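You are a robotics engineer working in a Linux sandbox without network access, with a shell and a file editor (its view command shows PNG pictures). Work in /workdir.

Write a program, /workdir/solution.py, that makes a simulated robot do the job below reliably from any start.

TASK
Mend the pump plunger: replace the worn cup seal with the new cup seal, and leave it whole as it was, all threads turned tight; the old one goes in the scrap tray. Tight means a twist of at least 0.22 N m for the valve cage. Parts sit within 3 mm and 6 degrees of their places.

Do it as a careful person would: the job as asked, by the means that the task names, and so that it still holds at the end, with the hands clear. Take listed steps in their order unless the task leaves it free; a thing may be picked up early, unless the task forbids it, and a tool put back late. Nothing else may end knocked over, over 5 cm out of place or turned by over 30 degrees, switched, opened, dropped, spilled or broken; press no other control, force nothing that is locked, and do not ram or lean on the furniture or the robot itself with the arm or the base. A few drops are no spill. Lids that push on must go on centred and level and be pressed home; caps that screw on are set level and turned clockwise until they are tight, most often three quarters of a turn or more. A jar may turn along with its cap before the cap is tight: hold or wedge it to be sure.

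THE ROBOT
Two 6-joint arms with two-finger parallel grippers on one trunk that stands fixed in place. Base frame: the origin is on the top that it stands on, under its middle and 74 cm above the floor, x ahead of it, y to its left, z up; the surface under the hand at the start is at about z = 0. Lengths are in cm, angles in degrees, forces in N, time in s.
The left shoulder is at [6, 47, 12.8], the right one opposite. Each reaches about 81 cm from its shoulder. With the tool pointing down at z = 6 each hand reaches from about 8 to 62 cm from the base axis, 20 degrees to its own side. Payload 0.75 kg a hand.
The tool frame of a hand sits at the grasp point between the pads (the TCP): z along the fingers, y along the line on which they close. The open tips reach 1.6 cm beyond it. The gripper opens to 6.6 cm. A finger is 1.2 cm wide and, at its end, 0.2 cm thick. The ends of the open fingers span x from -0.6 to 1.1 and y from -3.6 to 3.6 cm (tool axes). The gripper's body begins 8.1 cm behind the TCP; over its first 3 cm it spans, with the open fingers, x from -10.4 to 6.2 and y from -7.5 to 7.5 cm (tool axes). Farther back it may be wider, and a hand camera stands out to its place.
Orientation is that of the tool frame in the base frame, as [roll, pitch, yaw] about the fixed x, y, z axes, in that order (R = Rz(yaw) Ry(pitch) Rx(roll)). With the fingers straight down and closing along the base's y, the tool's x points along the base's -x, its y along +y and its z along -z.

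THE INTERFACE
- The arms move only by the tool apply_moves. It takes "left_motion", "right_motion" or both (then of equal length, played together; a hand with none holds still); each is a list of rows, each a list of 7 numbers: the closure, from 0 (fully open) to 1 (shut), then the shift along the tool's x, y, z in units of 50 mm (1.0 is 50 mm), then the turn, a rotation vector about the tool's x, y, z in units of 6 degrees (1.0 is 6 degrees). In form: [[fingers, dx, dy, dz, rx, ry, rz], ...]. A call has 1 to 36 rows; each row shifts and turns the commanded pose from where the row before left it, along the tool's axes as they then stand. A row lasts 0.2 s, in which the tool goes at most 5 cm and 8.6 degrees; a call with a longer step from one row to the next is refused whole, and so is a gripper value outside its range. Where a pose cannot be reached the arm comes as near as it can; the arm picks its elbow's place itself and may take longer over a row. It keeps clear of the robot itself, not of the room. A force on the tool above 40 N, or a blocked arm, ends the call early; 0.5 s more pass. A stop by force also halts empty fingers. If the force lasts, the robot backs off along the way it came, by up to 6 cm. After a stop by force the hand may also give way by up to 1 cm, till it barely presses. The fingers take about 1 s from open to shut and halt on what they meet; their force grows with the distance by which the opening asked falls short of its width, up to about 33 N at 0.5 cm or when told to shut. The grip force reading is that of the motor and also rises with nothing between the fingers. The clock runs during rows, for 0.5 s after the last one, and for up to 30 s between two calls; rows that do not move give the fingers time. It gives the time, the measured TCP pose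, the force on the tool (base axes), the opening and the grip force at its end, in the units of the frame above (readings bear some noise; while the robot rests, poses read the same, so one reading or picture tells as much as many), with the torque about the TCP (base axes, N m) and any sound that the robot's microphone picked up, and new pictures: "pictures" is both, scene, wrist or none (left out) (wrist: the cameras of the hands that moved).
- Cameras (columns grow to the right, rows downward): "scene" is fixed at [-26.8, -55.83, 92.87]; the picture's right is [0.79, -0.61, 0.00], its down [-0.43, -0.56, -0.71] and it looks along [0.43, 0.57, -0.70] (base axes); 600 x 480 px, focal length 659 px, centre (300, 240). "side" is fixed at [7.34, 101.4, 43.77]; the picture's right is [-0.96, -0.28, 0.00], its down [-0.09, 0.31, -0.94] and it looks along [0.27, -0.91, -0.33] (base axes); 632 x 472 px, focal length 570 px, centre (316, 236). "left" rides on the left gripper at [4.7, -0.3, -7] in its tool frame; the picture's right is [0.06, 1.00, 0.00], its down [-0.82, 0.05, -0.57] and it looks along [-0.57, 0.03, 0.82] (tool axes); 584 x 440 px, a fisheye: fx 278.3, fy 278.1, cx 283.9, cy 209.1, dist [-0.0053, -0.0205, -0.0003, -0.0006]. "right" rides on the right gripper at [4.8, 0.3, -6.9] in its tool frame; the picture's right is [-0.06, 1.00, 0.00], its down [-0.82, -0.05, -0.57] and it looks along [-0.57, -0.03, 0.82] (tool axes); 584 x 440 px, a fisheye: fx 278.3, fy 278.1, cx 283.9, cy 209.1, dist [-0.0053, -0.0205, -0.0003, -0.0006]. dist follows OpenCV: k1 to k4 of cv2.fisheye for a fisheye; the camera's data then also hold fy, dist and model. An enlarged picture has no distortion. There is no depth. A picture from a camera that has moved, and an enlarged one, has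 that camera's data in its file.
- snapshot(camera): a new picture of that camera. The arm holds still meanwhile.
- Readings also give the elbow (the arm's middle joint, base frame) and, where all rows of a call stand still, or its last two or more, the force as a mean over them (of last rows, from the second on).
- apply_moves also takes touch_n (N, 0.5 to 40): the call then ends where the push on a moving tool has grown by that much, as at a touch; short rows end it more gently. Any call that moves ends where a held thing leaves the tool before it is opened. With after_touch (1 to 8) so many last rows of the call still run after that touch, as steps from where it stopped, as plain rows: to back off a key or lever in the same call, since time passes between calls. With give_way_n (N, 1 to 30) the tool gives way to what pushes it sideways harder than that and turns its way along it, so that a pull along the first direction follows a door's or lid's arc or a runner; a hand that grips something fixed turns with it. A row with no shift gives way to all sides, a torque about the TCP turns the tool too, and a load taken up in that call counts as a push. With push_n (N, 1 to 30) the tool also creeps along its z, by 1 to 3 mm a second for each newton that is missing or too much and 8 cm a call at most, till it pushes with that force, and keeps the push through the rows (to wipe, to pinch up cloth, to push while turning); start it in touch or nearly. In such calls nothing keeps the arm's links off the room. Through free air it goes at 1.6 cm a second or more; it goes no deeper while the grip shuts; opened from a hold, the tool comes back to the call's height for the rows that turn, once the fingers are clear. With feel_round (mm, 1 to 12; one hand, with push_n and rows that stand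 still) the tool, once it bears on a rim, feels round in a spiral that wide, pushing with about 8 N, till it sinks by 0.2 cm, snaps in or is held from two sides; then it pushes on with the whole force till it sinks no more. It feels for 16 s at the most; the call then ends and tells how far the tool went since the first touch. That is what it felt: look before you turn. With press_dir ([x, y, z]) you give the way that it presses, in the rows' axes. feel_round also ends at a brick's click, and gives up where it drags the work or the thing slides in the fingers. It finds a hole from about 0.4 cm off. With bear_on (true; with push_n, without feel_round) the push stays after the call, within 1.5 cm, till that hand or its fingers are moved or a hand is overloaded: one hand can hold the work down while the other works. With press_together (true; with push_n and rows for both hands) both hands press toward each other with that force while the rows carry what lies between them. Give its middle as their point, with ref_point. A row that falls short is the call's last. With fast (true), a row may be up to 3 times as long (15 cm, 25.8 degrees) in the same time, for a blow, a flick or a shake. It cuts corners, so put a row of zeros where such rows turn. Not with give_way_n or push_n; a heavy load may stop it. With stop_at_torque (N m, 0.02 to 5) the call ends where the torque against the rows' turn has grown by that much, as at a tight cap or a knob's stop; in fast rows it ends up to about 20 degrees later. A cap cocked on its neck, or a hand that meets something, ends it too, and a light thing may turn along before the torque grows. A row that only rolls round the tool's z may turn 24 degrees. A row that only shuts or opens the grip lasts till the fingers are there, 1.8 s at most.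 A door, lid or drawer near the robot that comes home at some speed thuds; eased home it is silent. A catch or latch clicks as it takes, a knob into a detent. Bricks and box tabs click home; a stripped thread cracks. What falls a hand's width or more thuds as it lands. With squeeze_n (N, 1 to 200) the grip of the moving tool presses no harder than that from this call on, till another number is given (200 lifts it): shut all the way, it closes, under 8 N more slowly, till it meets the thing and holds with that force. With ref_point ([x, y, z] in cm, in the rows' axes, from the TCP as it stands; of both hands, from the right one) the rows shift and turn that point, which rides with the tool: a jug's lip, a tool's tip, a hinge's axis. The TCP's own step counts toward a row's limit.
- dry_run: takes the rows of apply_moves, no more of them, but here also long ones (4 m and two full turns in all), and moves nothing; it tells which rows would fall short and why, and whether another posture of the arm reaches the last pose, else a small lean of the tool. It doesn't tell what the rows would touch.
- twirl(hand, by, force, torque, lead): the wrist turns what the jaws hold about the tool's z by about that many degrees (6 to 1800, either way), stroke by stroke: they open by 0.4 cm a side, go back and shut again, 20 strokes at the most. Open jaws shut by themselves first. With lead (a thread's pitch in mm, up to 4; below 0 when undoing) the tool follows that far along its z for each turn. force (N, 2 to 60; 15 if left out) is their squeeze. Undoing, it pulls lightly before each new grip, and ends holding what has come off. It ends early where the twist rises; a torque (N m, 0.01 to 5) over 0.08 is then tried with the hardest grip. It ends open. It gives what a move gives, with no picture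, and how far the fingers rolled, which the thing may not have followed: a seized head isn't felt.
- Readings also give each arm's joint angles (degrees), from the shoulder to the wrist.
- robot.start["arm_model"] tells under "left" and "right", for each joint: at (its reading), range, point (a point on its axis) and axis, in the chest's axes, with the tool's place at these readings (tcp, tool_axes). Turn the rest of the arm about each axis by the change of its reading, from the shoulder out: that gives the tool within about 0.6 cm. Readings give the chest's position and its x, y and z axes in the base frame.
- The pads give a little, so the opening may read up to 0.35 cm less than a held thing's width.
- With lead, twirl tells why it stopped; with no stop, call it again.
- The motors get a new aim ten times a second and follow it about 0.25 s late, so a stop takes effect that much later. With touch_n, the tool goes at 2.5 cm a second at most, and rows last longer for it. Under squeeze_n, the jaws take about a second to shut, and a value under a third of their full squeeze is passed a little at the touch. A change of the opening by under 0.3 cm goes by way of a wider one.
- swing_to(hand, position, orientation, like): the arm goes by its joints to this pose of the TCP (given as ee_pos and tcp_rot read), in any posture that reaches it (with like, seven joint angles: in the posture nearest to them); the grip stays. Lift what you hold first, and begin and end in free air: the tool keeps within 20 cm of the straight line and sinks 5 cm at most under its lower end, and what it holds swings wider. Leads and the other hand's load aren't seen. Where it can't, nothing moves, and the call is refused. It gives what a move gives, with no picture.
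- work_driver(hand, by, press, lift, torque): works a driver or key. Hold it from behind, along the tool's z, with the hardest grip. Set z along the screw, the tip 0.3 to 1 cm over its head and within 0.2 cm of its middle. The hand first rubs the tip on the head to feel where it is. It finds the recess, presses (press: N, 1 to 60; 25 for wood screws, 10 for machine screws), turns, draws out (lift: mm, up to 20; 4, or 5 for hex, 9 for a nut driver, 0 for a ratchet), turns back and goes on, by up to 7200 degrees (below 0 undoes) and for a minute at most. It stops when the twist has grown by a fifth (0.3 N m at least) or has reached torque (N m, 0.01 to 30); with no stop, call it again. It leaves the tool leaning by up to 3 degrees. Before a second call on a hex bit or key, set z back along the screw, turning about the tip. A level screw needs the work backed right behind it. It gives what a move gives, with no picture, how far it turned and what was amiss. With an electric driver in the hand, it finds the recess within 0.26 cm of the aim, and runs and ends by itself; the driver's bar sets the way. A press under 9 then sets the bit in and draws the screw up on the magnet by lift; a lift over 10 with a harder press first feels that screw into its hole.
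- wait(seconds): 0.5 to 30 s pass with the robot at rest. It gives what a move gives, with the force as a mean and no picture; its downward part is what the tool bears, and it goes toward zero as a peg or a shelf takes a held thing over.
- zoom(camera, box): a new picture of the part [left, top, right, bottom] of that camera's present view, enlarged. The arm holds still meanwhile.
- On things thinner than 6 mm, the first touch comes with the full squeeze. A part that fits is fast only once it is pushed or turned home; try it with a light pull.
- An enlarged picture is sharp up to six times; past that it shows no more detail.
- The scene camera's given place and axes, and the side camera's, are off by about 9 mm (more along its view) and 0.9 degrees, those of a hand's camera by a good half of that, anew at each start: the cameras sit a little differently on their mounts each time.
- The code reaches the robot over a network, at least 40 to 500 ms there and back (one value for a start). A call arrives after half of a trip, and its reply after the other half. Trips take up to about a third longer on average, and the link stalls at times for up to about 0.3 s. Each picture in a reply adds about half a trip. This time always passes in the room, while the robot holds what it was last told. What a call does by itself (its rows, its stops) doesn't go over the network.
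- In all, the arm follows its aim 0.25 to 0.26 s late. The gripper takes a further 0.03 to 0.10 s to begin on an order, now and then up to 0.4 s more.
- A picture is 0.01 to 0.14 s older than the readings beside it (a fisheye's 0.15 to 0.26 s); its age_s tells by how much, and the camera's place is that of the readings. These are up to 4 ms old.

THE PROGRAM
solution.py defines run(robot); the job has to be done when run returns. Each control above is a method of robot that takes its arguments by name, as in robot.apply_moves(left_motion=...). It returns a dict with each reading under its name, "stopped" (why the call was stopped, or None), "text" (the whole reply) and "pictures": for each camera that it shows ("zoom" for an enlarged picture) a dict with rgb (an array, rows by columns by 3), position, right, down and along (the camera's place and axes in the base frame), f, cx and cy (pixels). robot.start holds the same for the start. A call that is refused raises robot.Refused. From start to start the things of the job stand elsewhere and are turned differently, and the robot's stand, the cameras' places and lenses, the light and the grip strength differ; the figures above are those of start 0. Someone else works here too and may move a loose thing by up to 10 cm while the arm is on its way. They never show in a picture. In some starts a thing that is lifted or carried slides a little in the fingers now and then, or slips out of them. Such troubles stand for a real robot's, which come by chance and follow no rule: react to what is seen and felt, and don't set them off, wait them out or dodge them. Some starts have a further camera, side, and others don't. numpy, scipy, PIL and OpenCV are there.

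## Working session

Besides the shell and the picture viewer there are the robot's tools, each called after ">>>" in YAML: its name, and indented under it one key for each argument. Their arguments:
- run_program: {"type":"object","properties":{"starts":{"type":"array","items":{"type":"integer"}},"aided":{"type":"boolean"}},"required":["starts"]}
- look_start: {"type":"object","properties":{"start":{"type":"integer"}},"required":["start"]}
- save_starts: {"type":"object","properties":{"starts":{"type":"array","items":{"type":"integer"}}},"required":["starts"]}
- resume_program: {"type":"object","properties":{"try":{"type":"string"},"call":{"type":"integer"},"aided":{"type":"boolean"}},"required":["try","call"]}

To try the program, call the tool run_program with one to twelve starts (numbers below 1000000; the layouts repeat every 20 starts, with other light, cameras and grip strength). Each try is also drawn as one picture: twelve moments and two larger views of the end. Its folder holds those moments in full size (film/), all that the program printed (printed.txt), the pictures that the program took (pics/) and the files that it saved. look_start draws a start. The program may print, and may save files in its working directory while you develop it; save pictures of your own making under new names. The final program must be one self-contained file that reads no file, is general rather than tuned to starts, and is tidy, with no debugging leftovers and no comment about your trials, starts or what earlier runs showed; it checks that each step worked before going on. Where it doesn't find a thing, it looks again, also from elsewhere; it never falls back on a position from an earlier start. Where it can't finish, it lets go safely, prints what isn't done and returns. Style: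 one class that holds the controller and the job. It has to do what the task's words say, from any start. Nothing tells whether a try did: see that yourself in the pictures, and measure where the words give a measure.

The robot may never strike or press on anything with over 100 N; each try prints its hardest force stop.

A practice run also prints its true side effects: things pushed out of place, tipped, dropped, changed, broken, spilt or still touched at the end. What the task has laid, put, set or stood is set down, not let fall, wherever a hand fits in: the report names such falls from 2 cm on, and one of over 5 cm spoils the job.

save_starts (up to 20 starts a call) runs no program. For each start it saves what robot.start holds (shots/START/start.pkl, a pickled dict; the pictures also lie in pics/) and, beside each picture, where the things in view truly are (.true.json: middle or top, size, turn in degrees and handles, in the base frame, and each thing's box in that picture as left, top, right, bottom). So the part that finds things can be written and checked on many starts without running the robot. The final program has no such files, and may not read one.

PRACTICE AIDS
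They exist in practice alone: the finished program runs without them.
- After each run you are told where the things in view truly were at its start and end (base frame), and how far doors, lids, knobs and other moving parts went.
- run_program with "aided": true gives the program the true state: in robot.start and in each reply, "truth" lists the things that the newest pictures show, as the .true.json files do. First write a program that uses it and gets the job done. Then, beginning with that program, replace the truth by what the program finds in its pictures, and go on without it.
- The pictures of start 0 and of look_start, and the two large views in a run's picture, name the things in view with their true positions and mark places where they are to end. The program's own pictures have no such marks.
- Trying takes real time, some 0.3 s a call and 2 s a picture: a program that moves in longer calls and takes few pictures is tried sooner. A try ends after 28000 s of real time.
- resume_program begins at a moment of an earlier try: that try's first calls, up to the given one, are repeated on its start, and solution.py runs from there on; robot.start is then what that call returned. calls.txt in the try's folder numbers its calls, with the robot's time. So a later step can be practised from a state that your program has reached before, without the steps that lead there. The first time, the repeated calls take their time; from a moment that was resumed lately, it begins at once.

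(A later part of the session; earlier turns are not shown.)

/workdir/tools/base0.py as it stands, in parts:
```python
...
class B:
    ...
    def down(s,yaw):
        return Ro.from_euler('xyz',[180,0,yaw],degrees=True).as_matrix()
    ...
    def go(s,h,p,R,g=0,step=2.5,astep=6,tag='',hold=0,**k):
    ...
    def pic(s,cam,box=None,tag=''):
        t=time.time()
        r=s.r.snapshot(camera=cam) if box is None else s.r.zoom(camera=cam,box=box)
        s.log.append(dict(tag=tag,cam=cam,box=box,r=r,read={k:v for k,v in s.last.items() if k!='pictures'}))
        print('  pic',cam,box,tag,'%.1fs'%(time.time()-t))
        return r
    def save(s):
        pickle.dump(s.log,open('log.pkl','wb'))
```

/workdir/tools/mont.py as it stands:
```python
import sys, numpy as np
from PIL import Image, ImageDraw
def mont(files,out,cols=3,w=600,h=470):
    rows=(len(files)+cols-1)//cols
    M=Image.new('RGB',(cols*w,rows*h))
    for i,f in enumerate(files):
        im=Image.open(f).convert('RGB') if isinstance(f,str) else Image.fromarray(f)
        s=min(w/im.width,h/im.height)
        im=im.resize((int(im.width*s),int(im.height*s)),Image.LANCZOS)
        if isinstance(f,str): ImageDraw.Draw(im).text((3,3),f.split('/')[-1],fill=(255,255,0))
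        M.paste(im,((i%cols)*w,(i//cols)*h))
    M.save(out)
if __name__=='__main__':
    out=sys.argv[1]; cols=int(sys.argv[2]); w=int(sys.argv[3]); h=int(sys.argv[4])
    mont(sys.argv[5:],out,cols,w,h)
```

```bash
cd /workdir; ls runs/003*; grep -v "^  pic" runs/003*/printed.txt | cut -c1-230; grep "^  pic" runs/003*/printed.txt | head -3
```

```text
calls.txt
film
film.png
log.pkl
pics
printed.txt
solution.py
still 1.0s t 1.1 p [27.35 22.64 34.6 ] err [0.01 0.01 0.  ] [ 0.1 -0.  -0. ] F [1.9, -0.9, 1.2] M [0.01, 0.11, -0.05] op 6.62 0.0 q [48.8, -2.0, 0.0, 69.3, -0.1, 113.3, 48.8] None
still 1.1s t 2.4 p [27.34 22.64 34.6 ] err [0.   0.01 0.  ] [ 0.1 -0.  -0. ] F [1.3, -0.6, 0.9] M [0.04, 0.1, -0.07] op 6.62 0.1 q [48.8, -2.0, 0.0, 69.3, -0.1, 113.3, 48.8] None
still 1.0s t 3.7 p [27.34 22.63 34.59] err [ 0.    0.   -0.01] [ 0.1 -0.  -0. ] F [1.5, -0.8, 1.8] M [-0.02, 0.11, -0.06] op 6.62 0.0 q [48.9, -2.0, 0.0, 69.3, -0.1, 113.3, 48.8] None
time: 3.7
left_ee_pos: [27.34, 22.63, 34.59]
left_tcp_rot: [179.5, -0.3, 180.0]
left_wrist_force: [1.5, -0.8, 1.8]
left_mean force: [1.86, -0.77, 1.69]
left_moment: [-0.02, 0.11, -0.06]
left_opening: 6.62
left_grip_force: 0.0
left_joint angles: [48.9, -2.0, 0.0, 69.3, -0.1, 113.3, 48.8]
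left_elbow: [8.84, 43.14, 43.19]
right_ee_pos: [30.04, -47.0, 32.6]
right_tcp_rot: [-179.9, -0.5, -179.8]
right_wrist_force: [0.9, -0.2, 1.3]
right_mean force: [0.43, -0.59, 0.6]
right_moment: [-0.05, 0.02, 0.01]
right_opening: 6.61
right_grip_force: 0.1
right_joint angles: [0.1, -19.2, 0.0, 90.8, -0.1, 109.0, -0.2]
right_elbow: [1.76, -46.85, 43.47]
left joints allow a turn about the tool's z of: [220.0, -120.0]
chest position: [0.0, -0.0, 12.8]
chest axes: [[1.0, 0.0, 0.0], [0.0, 1.0, 0.0], [0.0, 0.0, 1.0]]
a 1.6s t 5.7 p [26.97 10.39 30.14] err [-0.03  0.39  0.14] [ 0.3 -0.1  0.1] F [-8.6, 16.2, -10.8] M [0.21, 0.16, -0.03] op 6.62 0.1 q [60.3, 16.1, 0.0, 54.1, -0.2, 110.0, 60.3] None
over 2.5s t 7.6 p [30.24  5.14 22.39] err [-0.26  0.14  0.39] [0.4 0.  0.2] F [-11.0, 18.5, -9.5] M [0.26, 0.13, 0.01] op 6.62 0.0 q [60.0, 27.3, 0.0, 51.9, -0.2, 101.2, 60.1] None
still 0.8s t 8.9 p [30.29  5.09 22.37] err [-0.21  0.09  0.37] [0.3 0.  0.2] F [-9.4, 16.9, -6.5] M [0.24, 0.14, 0.03] op 6.62 0.0 q [60.0, 27.3, 0.0, 51.9, -0.2, 101.1, 60.1] None
still 0.8s t 10.1 p [30.31  5.09 22.39] err [-0.19  0.09  0.39] [ 0.3 -0.1  0.2] F [-8.9, 14.7, -6.4] M [0.24, 0.16, 0.03] op 6.62 0.0 q [60.0, 27.3, 0.0, 51.8, -0.2, 101.1, 60.1] None
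[0.1, 0, 0] 1.2s t 12.3 p [30.39  4.98 22.35] err [-0.21 -0.02  0.35] [ 0.2 -0.1  0.2] F [-11.6, 20.4, -10.0] M [-0.08, -0.07, 0.06] op 6.62 0.1 q [60.0, 27.6, 0.0, 51.5, -0.2, 101.1, 60.1] None
[0.1, 0, 0] 0.6s t 13.4 p [30.49  4.93 22.3 ] err [-0.21 -0.07  0.3 ] [ 0.2 -0.1  0.2] F [-12.5, 19.8, -10.1] M [-0.12, -0.08, 0.05] op 6.62 0.0 q [59.9, 27.8, 0.0, 51.2, -0.2, 101.1, 60.0] None
[0.1, 0, 0] 0.7s t 14.4 p [30.62  5.   22.3 ] err [-0.18  0.    0.3 ] [ 0.2 -0.1  0.2] F [-8.8, 13.5, -5.4] M [0.2, 0.15, 0.02] op 6.62 0.1 q [59.7, 27.8, 0.0, 51.2, -0.2, 101.1, 59.8] None
[0.1, 0, 0] 0.7s t 15.6 p [30.64  4.99 22.3 ] err [-0.26 -0.01  0.3 ] [ 0.2 -0.1  0.2] F [-7.4, 12.3, -4.9] M [0.21, 0.1, 0.02] op 6.62 0.0 q [59.7, 27.9, 0.0, 51.1, -0.2, 101.1, 59.8] None
[0.1, 0, 0] 0.6s t 16.6 p [30.7   4.96 22.18] err [-0.3  -0.04  0.18] [ 0.3 -0.1  0.2] F [-11.5, 18.1, -8.5] M [0.05, 0.07, 0.03] op 6.62 0.1 q [59.6, 28.0, 0.0, 51.1, -0.2, 101.1, 59.7] None
[0.1, 0, 0] 1.5s t 17.7 p [30.85  5.02 22.16] err [-0.25  0.02  0.16] [ 0.3 -0.1  0.2] F [-9.2, 15.7, -7.1] M [0.07, 0.02, 0.01] op 6.62 0.0 q [59.4, 28.1, 0.0, 51.0, -0.2, 101.1, 59.5] None
[0.1, 0, 0] 0.9s t 18.8 p [30.92  5.02 22.12] err [-0.28  0.02  0.12] [ 0.3 -0.1  0.2] F [-12.6, 19.7, -9.6] M [0.04, 0.01, 0.03] op 6.62 0.0 q [59.4, 28.2, 0.0, 50.9, -0.2, 101.1, 59.5] None
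[0.1, 0, 0] 0.8s t 19.8 p [31.05  4.93 22.13] err [-0.25 -0.07  0.13] [ 0.1 -0.2  0.2] F [-12.9, 20.8, -10.6] M [-0.24, -0.13, -0.01] op 6.62 0.0 q [59.3, 28.4, 0.0, 50.5, -0.2, 101.1, 59.4] None
[-0.1, 0, 0] 0.8s t 20.9 p [31.06  4.92 22.13] err [-0.14 -0.08  0.13] [ 0.1 -0.2  0.2] F [-3.7, 5.8, -2.7] M [0.05, 0.02, 0.01] op 6.62 0.1 q [59.3, 28.4, 0.0, 50.5, -0.2, 101.1, 59.4] None
[-0.1, 0, 0] 0.6s t 22.0 p [31.07  4.93 22.12] err [-0.03 -0.07  0.12] [ 0.1 -0.2  0.2] F [1.8, -2.1, 2.9] M [0.17, 0.11, -0.03] op 6.62 0.0 q [59.3, 28.4, 0.0, 50.5, -0.2, 101.1, 59.4] None
[-0.1, 0, 0] 1.3s t 23.0 p [31.03  4.97 22.02] err [ 0.03 -0.03  0.02] [ 0.2 -0.1  0.2] F [6.4, -9.1, 7.8] M [0.26, 0.17, 0.0] op 6.62 0.1 q [59.3, 28.4, 0.0, 50.8, -0.2, 100.9, 59.4] None
[-0.1, 0, 0] 0.6s t 24.1 p [31.02  4.96 21.98] err [ 0.12 -0.04 -0.02] [ 0.2 -0.1  0.2] F [6.0, -8.6, 8.0] M [0.27, 0.19, -0.04] op 6.62 0.0 q [59.3, 28.4, 0.0, 50.9, -0.2, 100.9, 59.4] None
[-0.1, 0, 0] 0.6s t 25.2 p [30.93  4.91 21.94] err [ 0.13 -0.09 -0.06] [ 0.2 -0.1  0.1] F [-0.6, 2.7, 0.3] M [0.01, -0.02, -0.01] op 6.62 0.1 q [59.4, 28.4, 0.0, 50.9, -0.2, 100.9, 59.5] None
[-0.1, 0, 0] 0.6s t 26.2 p [30.82  4.85 21.9 ] err [ 0.12 -0.15 -0.1 ] [ 0.3 -0.1  0.1] F [7.2, -10.4, 7.2] M [0.22, 0.13, -0.02] op 6.62 0.0 q [59.6, 28.4, 0.0, 51.0, -0.2, 100.8, 59.6] None
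[-0.1, 0, 0] 0.6s t 27.3 p [30.78  4.84 21.86] err [ 0.18 -0.16 -0.14] [0.3 0.  0.1] F [6.8, -11.1, 8.4] M [0.15, 0.07, -0.03] op 6.62 0.2 q [59.6, 28.4, 0.0, 51.1, -0.2, 100.8, 59.7] None
[-0.1, 0, 0] 1.2s t 28.4 p [30.72  4.87 21.82] err [ 0.22 -0.13 -0.18] [0.4 0.  0.1] F [7.0, -10.3, 8.1] M [0.3, 0.16, -0.04] op 6.62 0.0 q [59.7, 28.4, 0.0, 51.2, -0.2, 100.8, 59.7] None
[-0.1, 0, 0] 0.8s t 29.5 p [30.61  4.81 21.76] err [ 0.21 -0.19 -0.24] [0.5 0.1 0.1] F [7.6, -11.5, 8.0] M [0.28, 0.18, -0.01] op 6.62 0.1 q [59.8, 28.4, 0.0, 51.4, -0.2, 100.8, 59.9] None
[-0.1, 0, 0] 0.6s t 30.6 p [30.57  4.84 21.56] err [ 0.27 -0.16 -0.44] [0.6 0.1 0.1] F [8.4, -12.7, 8.0] M [0.26, 0.18, -0.03] op 6.62 0.0 q [59.8, 28.3, 0.0, 51.8, -0.2, 100.5, 59.9] None
[-0.1, 0, 0] 0.6s t 31.6 p [30.48  4.83 21.4 ] err [ 0.28 -0.17 -0.6 ] [0.9 0.3 0.1] F [10.1, -15.7, 8.2] M [0.28, 0.17, -0.01] op 6.62 0.2 q [59.9, 28.3, 0.0, 52.2, -0.2, 100.4, 60.0] None
[-0.1, 0, 0] 0.6s t 32.7 p [30.32  4.81 21.23] err [ 0.22 -0.19 -0.77] [1.  0.3 0.1] F [8.9, -15.8, 8.2] M [0.26, 0.17, -0.03] op 6.62 0.1 q [60.1, 28.3, 0.0, 52.6, -0.2, 100.2, 60.2] None
[0, 0, 0.2] 1.2s t 33.8 p [30.29  4.83 21.23] err [ 0.19 -0.17 -0.97] [1.  0.4 0.1] F [-0.5, -0.5, -3.0] M [-0.28, -0.15, -0.02] op 6.62 0.1 q [60.1, 28.3, 0.0, 52.6, -0.2, 100.3, 60.2] None
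[0, 0, 0.2] 0.8s t 34.9 p [30.26  4.85 21.48] err [ 0.16 -0.15 -0.92] [1.1 0.4 0.1] F [-6.8, 11.0, -9.8] M [-0.29, -0.14, 0.0] op 6.62 0.1 q [60.2, 28.3, 0.0, 52.0, -0.2, 100.9, 60.2] None
[0, 0, 0.2] 0.9s t 36.0 p [30.24  4.87 21.62] err [ 0.14 -0.13 -0.98] [1.1 0.4 0.1] F [-6.6, 11.4, -9.1] M [-0.24, -0.11, 0.0] op 6.62 0.1 q [60.2, 28.3, 0.0, 51.7, -0.2, 101.2, 60.2] None
[0, 0, 0.2] 0.7s t 37.0 p [30.24  4.88 21.87] err [ 0.14 -0.12 -0.93] [1.  0.4 0.1] F [-7.0, 10.6, -10.1] M [-0.25, -0.15, 0.0] op 6.62 0.1 q [60.2, 28.3, 0.0, 51.2, -0.2, 101.6, 60.2] None
[0, 0, 0.2] 0.8s t 38.1 p [30.21  4.95 22.15] err [ 0.11 -0.05 -0.85] [1.1 0.4 0.1] F [-6.0, 11.1, -10.5] M [-0.28, -0.15, -0.04] op 6.62 0.2 q [60.2, 28.3, 0.0, 50.7, -0.2, 102.2, 60.2] None
[0, 0, 0.2] 1.3s t 39.2 p [30.19  4.97 22.51] err [ 0.09 -0.03 -0.69] [0.9 0.3 0.1] F [-6.9, 11.8, -9.9] M [-0.28, -0.14, -0.05] op 6.62 0.1 q [60.2, 28.3, 0.0, 50.0, -0.2, 102.7, 60.2] None
[0, 0, 0.2] 0.7s t 40.4 p [30.17  4.98 22.55] err [ 0.07 -0.02 -0.85] [1.  0.3 0.1] F [-2.3, 5.8, -5.9] M [-0.25, -0.18, -0.03] op 6.62 0.0 q [60.2, 28.3, 0.0, 49.9, -0.2, 102.8, 60.2] None
[0, 0, 0.2] 0.7s t 41.4 p [30.11  5.   22.79] err [ 0.01  0.   -0.81] [0.9 0.3 0.1] F [-7.5, 12.2, -9.7] M [-0.28, -0.14, 0.0] op 6.62 0.1 q [60.2, 28.3, 0.0, 49.4, -0.2, 103.2, 60.2] None
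[0, 0, -0.2] 0.7s t 42.5 p [30.12  4.99 22.81] err [ 0.02 -0.01 -0.59] [0.9 0.3 0.1] F [3.2, -6.2, 3.5] M [0.24, 0.16, -0.02] op 6.62 0.1 q [60.2, 28.3, 0.0, 49.4, -0.2, 103.2, 60.2] None
[0, 0, -0.2] 0.7s t 43.6 p [30.22  4.86 22.78] err [ 0.12 -0.14 -0.42] [0.5 0.1 0.1] F [6.6, -12.8, 7.8] M [0.25, 0.14, -0.02] op 6.62 0.1 q [60.2, 28.3, 0.0, 49.5, -0.2, 102.7, 60.2] None
[0, 0, -0.2] 1.2s t 44.6 p [30.2   4.89 22.37] err [ 0.1  -0.11 -0.63] [0.8 0.2 0.1] F [8.9, -15.4, 8.5] M [0.25, 0.14, 0.01] op 6.62 0.2 q [60.2, 28.2, 0.0, 50.3, -0.2, 102.3, 60.2] None
[0, 0, -0.2] 0.8s t 45.7 p [30.22  4.84 22.32] err [ 0.12 -0.16 -0.48] [0.7 0.1 0.1] F [8.3, -14.4, 8.6] M [0.29, 0.16, 0.0] op 6.62 0.0 q [60.2, 28.2, 0.0, 50.5, -0.2, 101.9, 60.2] None
[0, 0, -0.2] 0.8s t 46.9 p [30.22  4.85 21.88] err [ 0.12 -0.15 -0.72] [0.9 0.3 0.1] F [8.7, -15.7, 8.0] M [0.26, 0.16, -0.01] op 6.62 0.1 q [60.2, 28.2, 0.0, 51.4, -0.2, 101.4, 60.2] None
[0, 0, -0.2] 0.8s t 47.9 p [30.23  4.81 21.8 ] err [ 0.13 -0.19 -0.6 ] [0.8 0.2 0.1] F [8.4, -15.0, 9.1] M [0.29, 0.15, -0.03] op 6.62 0.1 q [60.2, 28.2, 0.0, 51.6, -0.2, 101.0, 60.2] None
[0, 0, -0.2] 0.7s t 49.0 p [30.23  4.84 21.5 ] err [ 0.13 -0.16 -0.7 ] [1.  0.3 0.1] F [9.7, -16.7, 7.7] M [0.23, 0.14, 0.01] op 6.62 0.0 q [60.2, 28.1, 0.0, 52.3, -0.2, 100.6, 60.2] None
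[0, 0, -0.2] 1.6s t 50.1 p [30.26  4.8  21.46] err [ 0.16 -0.2  -0.54] [0.8 0.2 0.1] F [8.4, -13.9, 8.1] M [0.27, 0.14, 0.0] op 6.62 0.1 q [60.2, 28.1, 0.0, 52.4, -0.2, 100.4, 60.2] None
yaw180 0.8s t 51.5 p [30.45  4.88 21.44] err [-0.05 -0.12 -0.56] [0.8 0.2 0.2] F [-1.5, 0.6, -1.8] M [0.07, 0.05, 0.04] op 6.62 0.1 q [59.9, 28.1, 0.0, 52.3, -0.2, 100.4, 60.0] None
yaw120 2.8s t 55.5 p [30.48  4.89 21.67] err [-0.02 -0.11 -0.33] [0.71 0.18 0.4 ] F [-6.2, 9.9, -5.4] M [-0.06, 0.03, 0.03] op 6.62 0.0 q [59.9, 28.1, 0.0, 51.9, -0.2, 100.7, 0.2] None
yaw60 2.8s t 59.5 p [30.52  4.87 21.43] err [ 0.02 -0.13 -0.57] [0.6  0.23 0.1 ] F [2.5, -4.2, 1.4] M [0.07, 0.16, 0.04] op 6.62 0.0 q [59.9, 28.1, 0.0, 52.4, -0.2, 100.1, -60.1] None
yaw0 3.0s t 63.3 p [30.49  4.99 21.48] err [-0.01 -0.01 -0.52] [0.9 0.3 0.5] F [-6.5, 11.6, -8.9] M [-0.27, -0.06, 0.01] op 6.62 0.0 q [59.8, 28.1, 0.0, 52.3, -0.2, 100.6, -119.7] None
yaw60 2.0s t 67.1 p [30.51  4.95 21.55] err [ 0.01 -0.05 -0.45] [ 0.82  0.22 -0.2 ] F [-1.3, 0.9, -1.5] M [0.03, 0.09, -0.06] op 6.62 0.0 q [59.8, 28.1, 0.0, 52.1, -0.2, 100.6, -60.5] None
yaw120 3.2s t 71.1 p [30.53  4.93 21.6 ] err [ 0.03 -0.07 -0.4 ] [ 0.71  0.17 -0.3 ] F [-5.5, 8.8, -6.4] M [-0.26, -0.03, -0.04] op 6.62 0.1 q [59.8, 28.1, 0.0, 52.0, -0.2, 100.6, -0.6] None
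yaw180 3.2s t 75.1 p [30.56  4.92 21.67] err [ 0.06 -0.08 -0.33] [ 0.7  0.1 -0.2] F [-7.6, 14.4, -8.5] M [-0.32, -0.09, -0.05] op 6.62 0.1 q [59.9, 28.1, 0.0, 51.9, -0.3, 100.7, 59.6] None
yaw240 3.3s t 78.9 p [30.5   4.85 21.61] err [ 0.   -0.15 -0.39] [ 0.58  0.01 -0.3 ] F [1.6, -2.9, 0.8] M [-0.06, 0.07, -0.06] op 6.62 0.1 q [59.9, 28.1, 0.0, 52.0, -0.3, 100.4, 119.6] None
yaw180 2.9s t 82.7 p [30.49  4.87 21.59] err [-0.01 -0.13 -0.41] [ 0.7 -0.  -0. ] F [-9.0, 14.4, -9.8] M [-0.31, -0.11, 0.01] op 6.62 0.1 q [59.9, 28.1, 0.0, 52.0, -0.3, 100.5, 59.9] None
[-4, 0, 0] 1.1s t 84.9 p [26.67  4.71 20.69] err [ 0.17 -0.29 -1.31] [ 1.7   0.4  -0.11] F [10.9, -20.9, 6.8] M [0.2, 0.18, -0.07] op 6.62 0.1 q [64.1, 24.3, 0.0, 60.0, -0.3, 97.4, 63.9] None
[0, 0, 0] 1.2s t 87.1 p [30.26  5.18 22.  ] err [-0.24  0.18  0.  ] [ 0.1 -0.3  0. ] F [-12.3, 19.2, -10.1] M [-0.3, -0.13, 0.01] op 6.62 0.0 q [60.0, 26.5, 0.0, 53.8, -0.3, 99.5, 59.9] None
[0, 4, 0] 1.6s t 89.3 p [30.37  8.6  20.84] err [-0.13 -0.4  -1.16] [ 1.5   0.6  -0.01] F [11.9, -19.6, 7.3] M [0.24, 0.18, 0.0] op 6.62 0.0 q [57.7, 20.6, 0.0, 65.6, -0.3, 95.5, 57.7] None
[0, 0, 0] 1.6s t 91.6 p [30.52  5.16 22.03] err [0.02 0.16 0.03] [ 0.1 -0.3  0. ] F [-11.2, 20.6, -10.4] M [-0.31, -0.14, -0.05] op 6.62 0.2 q [59.8, 26.9, 0.0, 53.2, -0.3, 99.8, 59.6] None
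[4, 0, 0] 1.4s t 93.8 p [34.34  5.11 21.97] err [-0.16  0.11 -0.03] [ 0.1 -0.3  0. ] F [-15.7, 21.5, -11.4] M [-0.23, -0.24, 0.04] op 6.62 0.0 q [56.0, 33.4, 0.0, 42.4, -0.3, 104.2, 55.9] None
[0, 0, 0] 1.4s t 96.2 p [30.77  4.9  20.41] err [ 0.27 -0.1  -1.59] [ 1.8   0.6  -0.01] F [14.7, -23.3, 8.2] M [0.26, 0.23, -0.05] op 6.62 0.1 q [59.6, 29.1, 0.0, 52.8, -0.3, 100.0, 59.5] None
[0, -3, 0] 1.4s t 98.4 p [30.58  2.33 22.09] err [0.08 0.33 0.09] [ 0.2 -0.2  0. ] F [-13.1, 24.6, -12.2] M [-0.27, -0.22, -0.01] op 6.62 0.0 q [61.3, 35.2, 0.0, 38.9, -0.2, 106.0, 61.2] None
[0, 0, 0] 1.1s t 100.7 p [30.63  4.77 20.45] err [ 0.13 -0.23 -1.55] [1.8  0.8  0.09] F [12.6, -24.5, 8.6] M [0.3, 0.11, 0.03] op 6.62 0.1 q [59.8, 29.3, 0.0, 52.3, -0.2, 100.4, 59.9] None
[0, 0, 4] 1.9s t 102.9 p [30.52  4.97 26.15] err [ 0.02 -0.03  0.15] [ 0.1 -0.2  0.1] F [-13.3, 22.4, -13.6] M [-0.26, -0.23, 0.05] op 6.62 0.2 q [59.8, 31.3, 0.0, 37.7, -0.2, 111.1, 59.8] None
[0, 0, 0] 1.2s t 105.1 p [30.68  4.7  20.54] err [ 0.18 -0.3  -1.46] [1.8  0.8  0.09] F [13.6, -23.7, 8.8] M [0.32, 0.12, 0.0] op 6.62 0.1 q [59.8, 29.6, 0.0, 51.6, -0.2, 100.7, 59.8] None
g0.25 1.6s t 107.7 p [30.65  4.71 20.58] err [ 0.15 -0.29 -1.42] [1.8  0.8  0.09] F [10.0, -15.5, 4.2] M [0.02, 0.06, -0.04] op 4.99 0.1 q [59.8, 29.5, 0.0, 51.7, -0.2, 100.7, 59.8] None
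g0.50 1.9s t 110.8 p [30.62  4.74 20.62] err [ 0.12 -0.26 -1.38] [1.7  0.8  0.09] F [8.7, -15.6, 3.7] M [0.07, 0.05, -0.03] op 3.31 0.2 q [59.9, 29.4, 0.0, 51.8, -0.2, 100.7, 59.8] None
g1.00 1.6s t 114.5 p [30.58  4.76 20.64] err [ 0.08 -0.24 -1.36] [ 1.7   0.7  -0.01] F [12.2, -20.0, 7.3] M [0.28, 0.13, 0.0] op 0.0 25.8 q [59.9, 29.3, 0.0, 52.0, -0.2, 100.6, 59.8] None
  pic left None  1.5s
  pic left [174, 100, 394, 320]  1.4s
  pic left [174, 100, 394, 320] yaw180 1.3s
```

```bash
cd /workdir; P=runs/003_start0/pics; ls $P | grep png | tr '\n' ' '; F=($(ls $P/*.png | grep -v 000_)); python3 tools/mont.py /tmp/m.png 4 480 480 ${F[0]} ${F[1]} ${F[3]} ${F[4]} ${F[5]} ${F[9]} ${F[21]} ${F[22]} ${F[25]} ${F[26]} ${F[27]} ${F[28]}
```

```text
000_left.png 000_right.png 000_scene.png 000_side.png 009_left.png 010_zoom.png 056_zoom.png 059_zoom.png 061_zoom.png 064_zoom.png 066_zoom.png 069_zoom.png 071_zoom.png 074_zoom.png 076_zoom.png 079_zoom.png 081_zoom.png 083_zoom.png 086_zoom.png 088_zoom.png 090_zoom.png 093_zoom.png 095_zoom.png 098_zoom.png 100_zoom.png 102_left.png 103_zoom.png 106_left.png 107_zoom.png 110_left.png 111_zoom.png 112_zoom.png 113_zoom.png 
```

View /tmp/m.png

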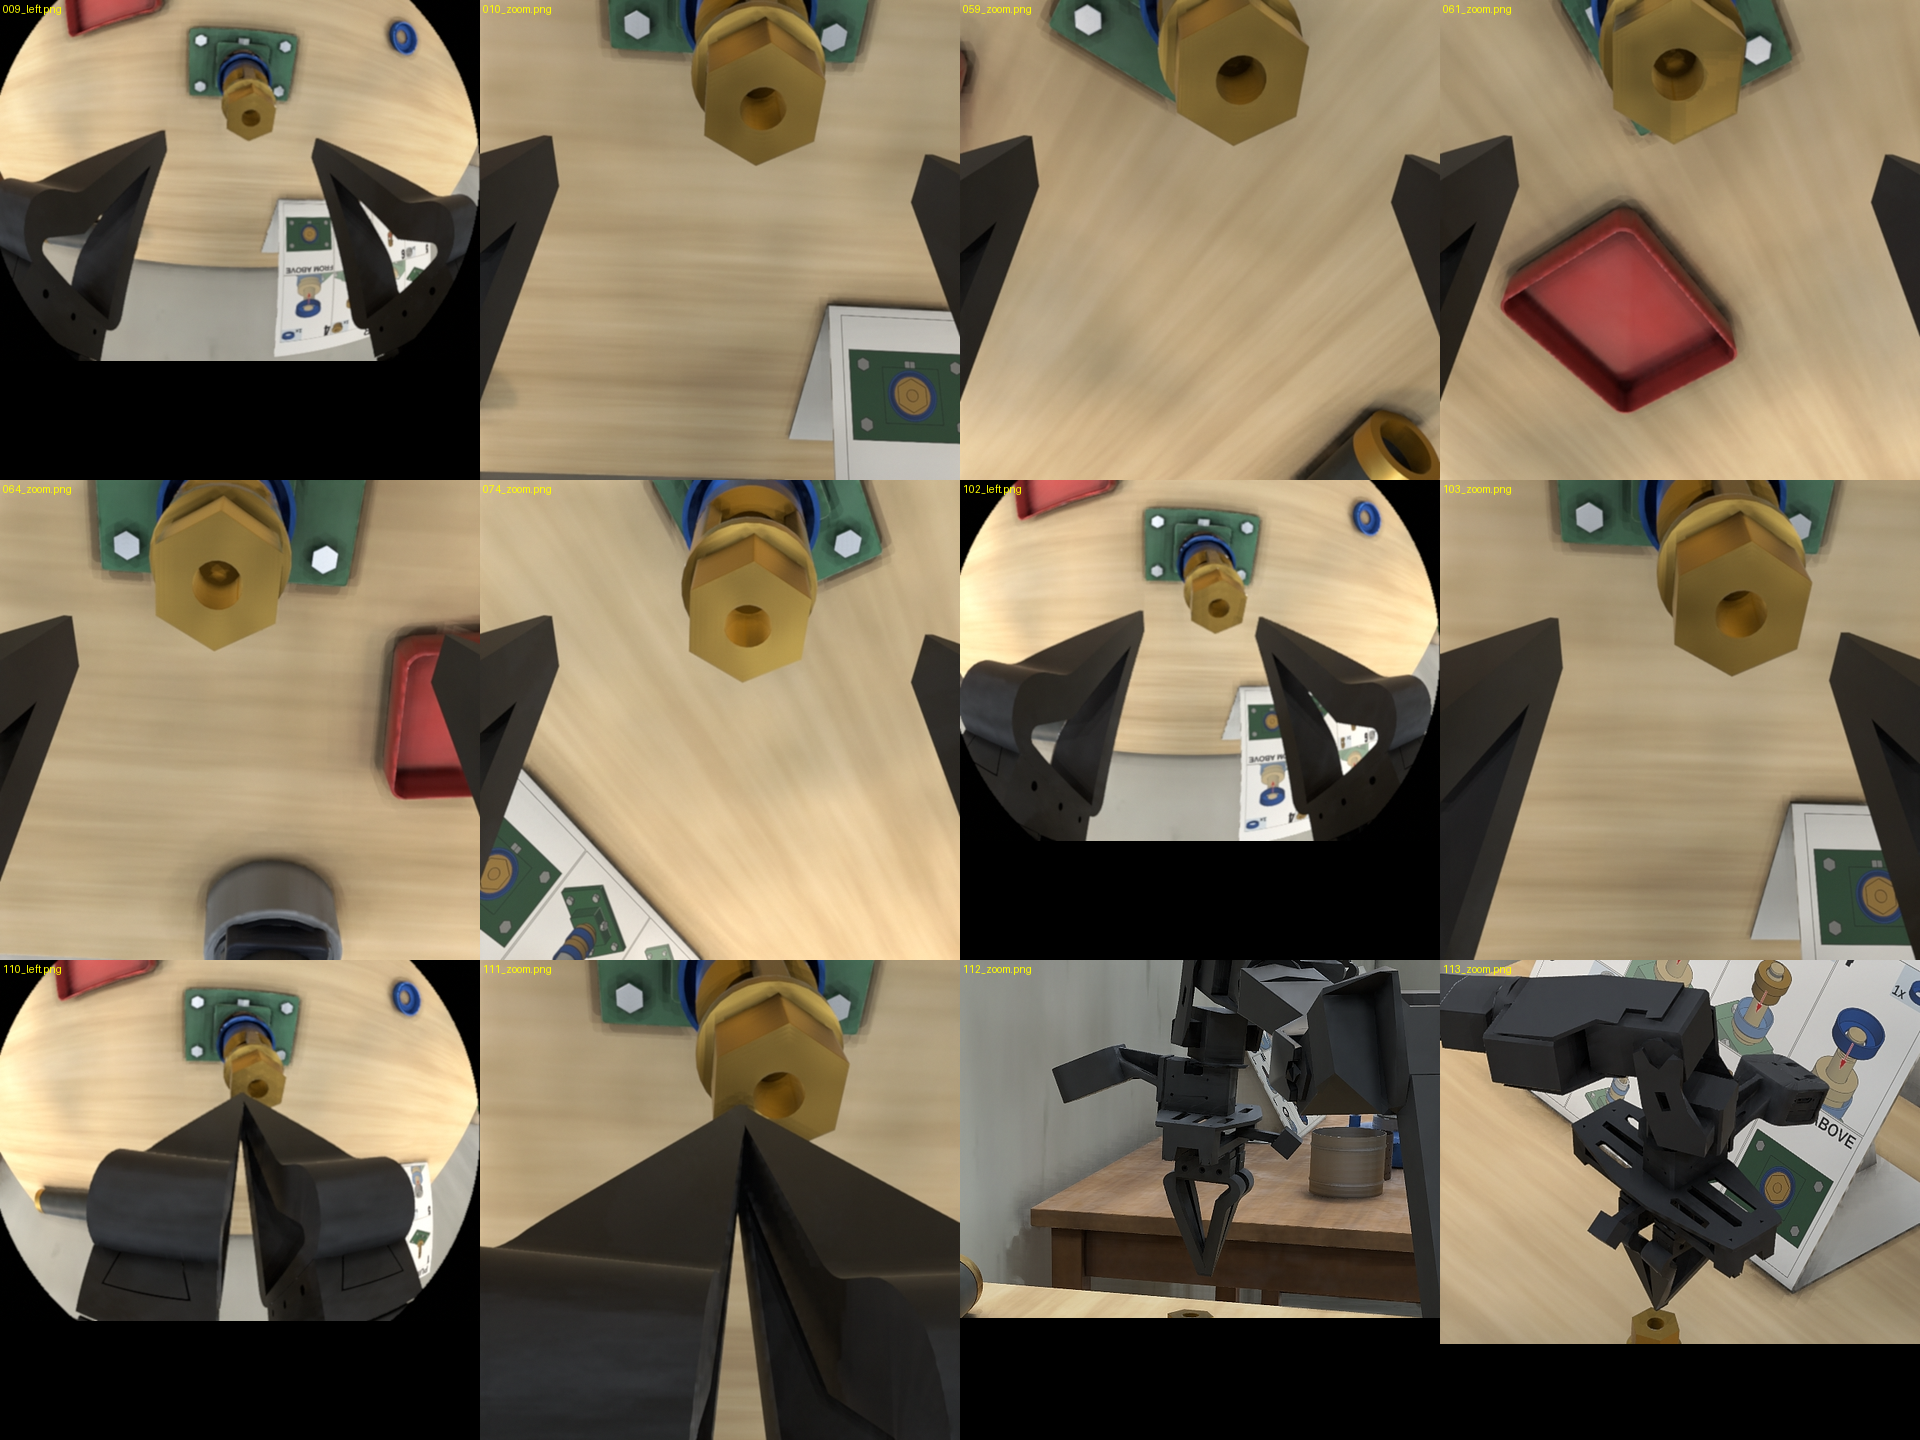

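```bash
cd /workdir; cat > tools/kin.py <<'E'
import numpy as np
from scipy.spatial.transform import Rotation as Ro
IDX=[0,1,3,4,5,6]
def rot(v): return Ro.from_rotvec(v).as_matrix()
class Arm:
    def __init__(s,h):
        sg=1 if h=='left' else -1
        s.sh=np.array([6,47*sg,12.8])
        el=s.sh+[5.955,0,30]; wr=el+[0,0,30]
        s.pt=np.array([s.sh,s.sh,el,wr,wr,wr])
        s.ax=np.array([[0,0,-sg],[0,1,0],[0,1,0],[0,0,-sg],[0,1,0],[0,0,-sg]],float)
        s.p0=wr+[0,0,19.97]; s.R0=np.eye(3)
    def fk(s,q):
        R=np.eye(3);t=np.zeros(3);A=[];P=[]
        for a,p,x in zip(s.ax,s.pt,np.radians(q)):
            A.append(R@a);P.append(R@p+t)
            Q=rot(a*x); t=R@(p-Q@p)+t; R=R@Q
        p=R@s.p0+t;A=np.array(A);P=np.array(P)
        s.A=A;s.P=P
        return p,R@s.R0,np.vstack([np.cross(A,p-P).T,A.T])
    def ik(s,p,R,q):
        q=np.array(q,float)
        for i in range(30):
            a,B,J=s.fk(q); e=np.r_[p-a,Ro.from_matrix(R@B.T).as_rotvec()]
            d=np.degrees(np.linalg.solve(J,e)); q+=d*min(1,15/max(np.abs(d).max(),1e-9))
            if np.abs(d).max()<1e-4:break
        return q
def pose(r,h): return np.array(r[h+'_ee_pos'],float),Ro.from_euler('xyz',r[h+'_tcp_rot'],degrees=True).as_matrix()
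def jr(r,h): return np.array(r[h+'_joint angles'])[IDX]
E
cat > /tmp/a.py <<'E'
import sys,pickle; sys.path.insert(0,'tools')
from kin import *
np.set_printoptions(precision=2,suppress=True,linewidth=200)
L=pickle.load(open('runs/003_start0/log.pkl','rb'))
A=Arm('left'); ql=None
print(Arm('right').fk(jr(L[0]['r'],'right'))[0],pose(L[0]['r'],'right')[0])
D=[]
for e in L:
    if 'rows' not in e: continue
    r=e['r'];q0=jr(r,'left');q=A.ik(*pose(r,'left'),q0);qc=A.ik(*e['cmd']['left'],q0)
    J=A.fk(q)[2].copy();J[:3]/=100
    tau=J.T@np.r_[r['left_wrist_force'],r['left_moment']]
    D.append(q-q0)
    if ql is not None: print('%-14s'%e['tag'][:13],'dq',q-ql,'err',qc-q,'tau',tau)
    ql=q
print(np.mean(D,0),np.std(D,0))
E
python3 /tmp/a.py
```

```text
[ 30.01 -47.03  32.59] [ 30.04 -47.01  32.61]
still          dq [ 0.01 -0.01  0.02  0.   -0.    0.01] err [-0.03 -0.04  0.04  0.07 -0.08 -0.  ] tau [-0.12  0.09 -0.26 -0.04 -0.16 -0.07]
still          dq [ 0.01  0.01  0.01  0.   -0.02  0.01] err [-0.04 -0.04  0.03  0.07 -0.06 -0.01] tau [-0.13 -0.18 -0.57  0.   -0.26 -0.06]
a              dq [ 11.45  18.05 -15.1   -0.14  -3.31  11.51] err [ 0.11  0.6  -0.61  0.25 -0.19  0.1 ] tau [-0.22  1.64  5.11 -0.06  3.91 -0.03]
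over           dq [-0.3  11.16 -2.2   0.05 -8.82 -0.15] err [-0.26  0.17  0.48  0.2  -1.   -0.43] tau [0.11 2.82 6.17 0.04 4.58 0.01]
still          dq [-0.04  0.1  -0.12  0.05 -0.06 -0.03] err [-0.22  0.07  0.61  0.15 -0.93 -0.39] tau [-0.2   1.58  4.96 -0.07  4.13  0.03]
still          dq [ 0.02 -0.01 -0.02 -0.09 -0.02 -0.  ] err [-0.24  0.08  0.63  0.24 -0.92 -0.39] tau [0.13 1.74 4.63 0.08 3.71 0.03]
[0.1, 0, 0]    dq [-0.04  0.28 -0.38  0.05  0.01 -0.03] err [-0.3  -0.06  0.77  0.19 -0.84 -0.47] tau [-0.16  2.51  6.19 -0.06  4.58  0.06]
[0.1, 0, 0]    dq [-0.07  0.24 -0.3  -0.    0.06 -0.07] err [-0.33 -0.15  0.84  0.19 -0.81 -0.5 ] tau [0.36 2.55 6.16 0.16 4.52 0.05]
[0.1, 0, 0]    dq [-0.17  0.01 -0.02 -0.    0.01 -0.17] err [-0.26 -0.02  0.62  0.19 -0.72 -0.42] tau [0.35 1.35 4.13 0.18 3.46 0.02]
[0.1, 0, 0]    dq [-0.01  0.05 -0.09 -0.    0.04 -0.01] err [-0.35  0.07  0.47  0.19 -0.66 -0.51] tau [0.06 1.25 3.71 0.01 3.1  0.02]
[0.1, 0, 0]    dq [-0.02  0.18 -0.07 -0.05 -0.03 -0.03] err [-0.42  0.03  0.3   0.24 -0.54 -0.58] tau [0.33 2.21 5.64 0.19 4.35 0.03]
[0.1, 0, 0]    dq [-0.19  0.06 -0.06 -0.   -0.   -0.19] err [-0.34  0.12  0.11  0.24 -0.44 -0.49] tau [-0.05  1.83  4.76 -0.03  3.7   0.01]
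[0.1, 0, 0]    dq [-0.07  0.08 -0.06 -0.   -0.03 -0.07] err [-0.37  0.19 -0.08  0.24 -0.32 -0.52] tau [0.35 2.55 6.2  0.15 4.7  0.03]
[0.1, 0, 0]    dq [-0.08  0.2  -0.35  0.02 -0.07 -0.08] err [-0.38  0.14  0.02  0.23 -0.14 -0.54] tau [ 0.23  2.63  6.33  0.11  4.61 -0.01]
[-0.1, 0, 0]   dq [-0.    0.04 -0.07 -0.    0.03 -0.  ] err [-0.28 -0.05  0.33  0.23 -0.27 -0.44] tau [0.09 0.73 1.83 0.03 1.43 0.01]
[-0.1, 0, 0]   dq [-0.02 -0.02  0.05  0.   -0.03 -0.02] err [-0.16 -0.18  0.53  0.23 -0.34 -0.32] tau [-0.2  -0.96 -1.04 -0.08 -0.34 -0.03]
[-0.1, 0, 0]   dq [ 0.   -0.08  0.32  0.04 -0.11  0.01] err [-0.06 -0.25  0.45  0.19 -0.33 -0.23] tau [-0.41 -2.48 -3.58 -0.16 -1.9  -0.  ]
[-0.1, 0, 0]   dq [ 0.02 -0.01  0.1   0.   -0.09  0.02] err [ 0.02 -0.38  0.6   0.19 -0.34 -0.14] tau [-0.33 -2.62 -3.53 -0.12 -1.76 -0.04]
[-0.1, 0, 0]   dq [ 0.12 -0.03  0.13  0.   -0.1   0.02] err [ 0.   -0.5   0.71  0.19 -0.33 -0.06] tau [-0.41 -0.39  0.29 -0.19  0.52 -0.01]
[-0.1, 0, 0]   dq [ 0.17  0.05 -0.01 -0.05  0.04  0.16] err [-0.06 -0.7   0.96  0.24 -0.47 -0.12] tau [-0.43 -2.12 -3.69 -0.19 -2.26 -0.02]
[-0.1, 0, 0]   dq [ 0.01 -0.    0.08  0.09 -0.03  0.03] err [ 0.03 -0.83  1.11  0.15 -0.53 -0.05] tau [-0.09 -2.76 -4.19 -0.06 -2.43 -0.03]
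[-0.1, 0, 0]   dq [ 0.06 -0.1   0.24 -0.05 -0.05  0.05] err [ 0.06 -0.88  1.1   0.2  -0.57  0.  ] tau [-0.36 -2.5  -3.85 -0.18 -2.13 -0.04]
[-0.1, 0, 0]   dq [ 0.13  0.09 -0.04  0.04  0.08  0.14] err [ 0.03 -1.11  1.37  0.17 -0.74 -0.04] tau [-0.37 -2.34 -4.03 -0.14 -2.4  -0.01]
[-0.1, 0, 0]   dq [ 0.04 -0.15  0.63 -0.05 -0.4   0.04] err [ 0.09 -1.11  0.97  0.22 -0.43  0.03] tau [-0.39 -2.26 -4.29 -0.15 -2.7  -0.03]
[-0.1, 0, 0]   dq [0.09 0.17 0.03 0.02 0.16 0.09] err [ 0.11 -1.42  1.17  0.19 -0.68  0.04] tau [-0.41 -2.07 -4.86 -0.17 -3.37 -0.01]
[-0.1, 0, 0]   dq [ 0.19 -0.17  0.61 -0.05 -0.35  0.19] err [ 0.02 -1.39  0.79  0.24 -0.42 -0.04] tau [ 0.12 -2.15 -4.84  0.05 -3.28 -0.03]
[0, 0, 0.2]    dq [-0.02 -0.04  0.07  0.09  0.02 -0.  ] err [ 0.03 -1.25  0.17  0.15  0.01 -0.04] tau [ 0.35  1.16  0.53  0.15 -0.37 -0.02]
[0, 0, 0.2]    dq [ 0.04  0.11 -0.67 -0.05  0.64  0.03] err [-0.01 -1.25  0.28  0.2  -0.18 -0.07] tau [0.2  3.32 4.46 0.11 2.22 0.  ]
[0, 0, 0.2]    dq [ 0.01 -0.01 -0.26 -0.    0.27  0.01] err [-0.01 -1.14 -0.03  0.2   0.02 -0.07] tau [0.02 3.   4.34 0.04 2.33 0.  ]
[0, 0, 0.2]    dq [-0.03  0.02 -0.52  0.05  0.41 -0.02] err [ 0.01 -1.04 -0.1   0.15  0.07 -0.06] tau [0.38 3.47 4.49 0.15 2.2  0.  ]
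[0, 0, 0.2]    dq [ 0.01  0.02 -0.58 -0.05  0.64 -0.  ] err [ 0.   -0.94 -0.1   0.2  -0.11 -0.05] tau [-0.12  3.6   4.53 -0.04  2.16 -0.04]
[0, 0, 0.2]    dq [ 0.   -0.09 -0.55  0.01  0.42  0.01] err [-0.   -0.72 -0.16  0.19 -0.05 -0.06] tau [ 0.1   3.16  4.46  0.05  2.38 -0.05]
[0, 0, 0.2]    dq [ 0.03  0.06 -0.17 -0.05  0.2   0.02] err [-0.04 -0.65 -0.6   0.24  0.23 -0.08] tau [-0.41  1.95  2.26 -0.19  0.91 -0.03]
[0, 0, 0.2]    dq [ 0.03 -0.08 -0.34  0.05  0.33  0.04] err [-0.07 -0.43 -0.88  0.19  0.38 -0.12] tau [0.21 2.96 4.45 0.11 2.51 0.  ]
[0, 0, -0.2]   dq [-0.    0.05 -0.13 -0.    0.07 -0.  ] err [-0.06 -0.62 -0.13  0.19 -0.18 -0.12] tau [ 0.17 -0.71 -1.67  0.08 -1.09 -0.02]
[0, 0, -0.2]   dq [-0.04  0.    0.05  0.03 -0.5  -0.03] err [-0.03 -0.76  0.43  0.17 -0.16 -0.09] tau [ 0.34 -2.07 -3.95  0.12 -2.57 -0.02]
[0, 0, -0.2]   dq [ 0.03 -0.04  0.87 -0.06 -0.52  0.02] err [-0.05 -0.84  0.16  0.23 -0.11 -0.11] tau [-0.03 -2.14 -4.69 -0.02 -3.24  0.01]
[0, 0, -0.2]   dq [ 0.02 -0.01  0.12 -0.04 -0.24  0.02] err [-0.08 -0.95  0.64  0.27 -0.34 -0.12] tau [-0.01 -2.27 -4.52 -0.02 -2.97 -0.  ]
[0, 0, -0.2]   dq [-0.04  0.01  0.85  0.08 -0.58 -0.02] err [-0.04 -1.07  0.36  0.19 -0.22 -0.1 ] tau [ 0.15 -1.95 -4.64  0.06 -3.25 -0.01]
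[0, 0, -0.2]   dq [ 0.03 -0.06  0.26 -0.04 -0.33  0.02] err [-0.07 -1.12  0.67  0.23 -0.35 -0.13] tau [ 0.12 -2.55 -4.85  0.02 -3.08 -0.03]
[0, 0, -0.2]   dq [-0.01 -0.    0.59 -0.01 -0.36 -0.01] err [-0.06 -1.22  0.64  0.24 -0.44 -0.11] tau [-0.05 -1.79 -4.87 -0.02 -3.56  0.01]
[0, 0, -0.2]   dq [-0.01 -0.1   0.24  0.01 -0.36 -0.01] err [-0.05 -1.22  0.95  0.23 -0.53 -0.1 ] tau [-0.17 -2.23 -4.51 -0.09 -2.92 -0.  ]
yaw180         dq [-0.24  0.06 -0.06 -0.    0.   -0.14] err [-0.21 -0.72  0.1   0.23 -0.17 -0.37] tau [0.45 0.85 0.8  0.2  0.33 0.04]
yaw120         dq [ -0.05   0.04  -0.51   0.03   0.38 -59.84] err [-0.17 -0.76  0.61  0.2  -0.55 -0.53] tau [0.16 1.56 3.27 0.13 2.28 0.03]
yaw60          dq [ -0.07  -0.08   0.59   0.1   -0.58 -60.35] err [-0.1  -0.68  0.02  0.1   0.03 -0.18] tau [-0.06 -0.12 -1.01  0.08 -0.83  0.04]
yaw0           dq [ -0.    -0.02  -0.06  -0.09   0.38 -59.62] err [-0.09 -0.66  0.08  0.19 -0.35 -0.56] tau [-0.12  2.91  4.33  0.04  2.36  0.01]
yaw60          dq [ 0.02  0.05 -0.22 -0.04  0.06 59.32] err [-0.11 -0.71  0.3   0.23 -0.41  0.13] tau [ 0.39  0.68  0.72  0.2   0.35 -0.06]
yaw120         dq [-0.02 -0.02 -0.07  0.02 -0.03 59.88] err [-0.1  -0.7   0.37  0.21 -0.37  0.24] tau [ 0.2   1.96  3.18  0.18  1.82 -0.04]
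yaw180         dq [ 0.    0.06 -0.23 -0.06  0.13 60.09] err [-0.1  -0.76  0.61  0.27 -0.5   0.15] tau [-0.29  2.38  4.57 -0.03  2.91 -0.05]
yaw240         dq [ 0.11 -0.09  0.26 -0.02 -0.32 60.01] err [-0.21 -0.67  0.34  0.29 -0.18  0.14] tau [ 0.1  -0.12 -0.74  0.11 -0.68 -0.06]
yaw180         dq [  0.02   0.02   0.    -0.07   0.07 -59.69] err [-0.23 -0.69  0.34  0.36 -0.26 -0.17] tau [0.26 2.96 5.08 0.18 3.05 0.01]
[-4, 0, 0]     dq [ 4.14 -3.69  7.75 -0.03 -2.96  4.05] err [-0.13 -1.93  0.52  0.39 -0.29  0.02] tau [-0.22 -1.08 -5.73 -0.06 -4.4  -0.07]
[0, 0, 0]      dq [-4.11  2.18 -6.06  0.07  2.11 -4.01] err [-0.27  0.82 -1.35  0.31  0.59 -0.21] tau [0.48 2.46 6.07 0.25 4.23 0.01]
[0, 4, 0]      dq [-2.28 -6.03 11.81  0.02 -4.13 -2.26] err [-0.54 -1.67  0.31  0.29 -0.23 -0.51] tau [ 0.21 -1.18 -5.96  0.1  -4.24 -0.  ]
[0, 0, 0]      dq [  2.03   6.45 -12.56  -0.02   4.45   2.  ] err [-0.01  0.4  -0.61  0.31  0.27  0.04] tau [-0.32  2.54  6.21 -0.09  4.34 -0.05]
[4, 0, 0]      dq [ -3.71   6.34 -10.59   0.     4.23  -3.74] err [-0.2   0.78 -1.42  0.31  0.72 -0.12] tau [0.44 3.   6.35 0.12 4.99 0.04]
[0, 0, 0]      dq [ 3.65 -4.22 10.25 -0.08 -4.08  3.65] err [ 0.05 -1.71 -0.26  0.4   0.12  0.13] tau [-0.37 -1.57 -6.37 -0.12 -5.1  -0.05]
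[0, -3, 0]     dq [  1.6    6.06 -13.7    0.11   5.86   1.59] err [ 0.15  0.78 -1.2   0.28  0.34  0.23] tau [-0.18  3.29  6.47 -0.12  5.22 -0.01]
[0, 0, 0]      dq [-1.45 -5.82 13.23  0.07 -5.53 -1.32] err [-0.09 -1.94  0.2   0.21 -0.22 -0.14] tau [ 0.68 -1.78 -6.47  0.22 -5.12  0.03]
[0, 0, 4]      dq [ -0.     1.9  -14.53  -0.03  10.66  -0.04] err [-0.09 -0.34  0.89  0.24 -0.54 -0.1 ] tau [ 0.05  2.8   5.87 -0.03  4.86  0.05]
[0, 0, 0]      dq [ -0.01  -1.62  13.88   0.03 -10.29   0.03] err [-0.08 -2.23  0.85  0.21 -0.58 -0.13] tau [ 0.1  -1.86 -6.42 -0.03 -5.06  0.  ]
g0.25          dq [ 0.02 -0.05  0.01  0.    0.04  0.02] err [-0.1  -2.18  0.84  0.21 -0.62 -0.16] tau [-0.37 -0.57 -4.   -0.12 -3.6  -0.04]
g0.50          dq [-0.01 -0.18  0.23  0.05 -0.13  0.  ] err [-0.1  -1.99  0.61  0.16 -0.49 -0.16] tau [ 0.19 -0.33 -3.74  0.07 -3.45 -0.03]
g1.00          dq [ 0.06 -0.15  0.21 -0.09 -0.11 -0.05] err [-0.16 -1.84  0.41  0.25 -0.38 -0.11] tau [-0.24 -1.42 -5.42 -0.13 -4.32 -0.  ]
[ 0.01 -0.01  0.03 -0.01 -0.04  0.05] [0.04 0.05 0.08 0.03 0.06 0.04]
```

```bash
cd /workdir; cat >> tools/base0.py <<'E'
    def proj(s,c,P):
        d=np.asarray(P,float)-c['position']; x,y,z=d@c['right'],d@c['down'],d@c['along']
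        if 'dist' in c:
            r=np.hypot(x,y)+1e-9; th=np.arctan2(r,z); k=c['dist']; td=th*(1+k[0]*th**2+k[1]*th**4+k[2]*th**6+k[3]*th**8)
            return np.stack([c['cx']+c['f']*td*x/r,c['cy']+c['fy']*td*y/r],-1)
        return np.stack([c['cx']+c['f']*x/z,c['cy']+c['f']*y/z],-1)
    def camnow(s,h):
        c=dict(s.r.start['pictures'][h])
        if h in('left','right'):
            p0=np.array(s.r.start[h+'_ee_pos']);R0=Ro.from_euler('xyz',s.r.start[h+'_tcp_rot'],degrees=True).as_matrix()
            p,R=s.pose(h); M=R@R0.T
            c['position']=p+M@(c['position']-p0)
            for k in('right','down','along'): c[k]=M@c[k]
        return c
    def boxfor(s,h,pts,m=20):
        c=s.camnow(h); u=s.proj(c,pts); H,W=c['rgb'].shape[:2]
        return [int(max(0,u[:,0].min()-m)),int(max(0,u[:,1].min()-m)),int(min(W,u[:,0].max()+m)),int(min(H,u[:,1].max()+m))]
E
cat tools/base0.py > solution.py; cat >> solution.py <<'E'
def run(robot):
    b=B(robot)
    S=np.array([t for t in robot.start['truth'] if t['name']=='valve cage'][0]['centre'],float); S[2]=0
    pts=S+np.array([[5,7,0],[5,-7,0],[-5,7,0],[-5,-7,0],[2,2,16.3],[-2,-2,16.3],[2,-2,16.3],[-2,2,16.3]])
    try:
        for h,sg in(('left',1),('right',-1)):
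            b.go(h,[22,35*sg,33],b.down(180),step=4,tag='park')
        for h,sg in(('left',1),('right',-1)):
            sh=np.array([6,47*sg,0.]); u=S-sh; D=np.linalg.norm(u); u/=D; v=np.cross([0,0,1],u)
            y0=np.degrees(np.arctan2(u[1],u[0]))+180
            if D>52: continue
            seq=[(0,0,21,0),(0,0,21,60),(0,0,21,120),(0,0,21,0),(0,0,21,-60),(0,0,21,-120),(0,0,21,0),(-3,0,21,0),(0,0,21,0),(2,0,21,0),(0,0,21,0),(0,3,21,0),(0,0,21,0),(0,-3,21,0),(0,0,21,0),
                 (-10,0,30,0),(-20,0,30,0),(-20,0,18,0),(-12,0,12,0),(-12,0,20,0),(-6,10,20,-60),(-6,-10,20,60),(-10,0,30,0)]
            for a,c,z,y in seq:
                b.go(h,S+a*u+c*v+[0,0,z],b.down(y0+y),astep=8,tag=str((a,c,z,y)),hold=1)
                b.pic(h,b.boxfor(h,pts),tag=str((a,c,z,y)))
            b.go(h,[22,35*sg,33],b.down(180),step=4,tag='park')
    finally:
        b.save()
E
```

```text
(no output)
```

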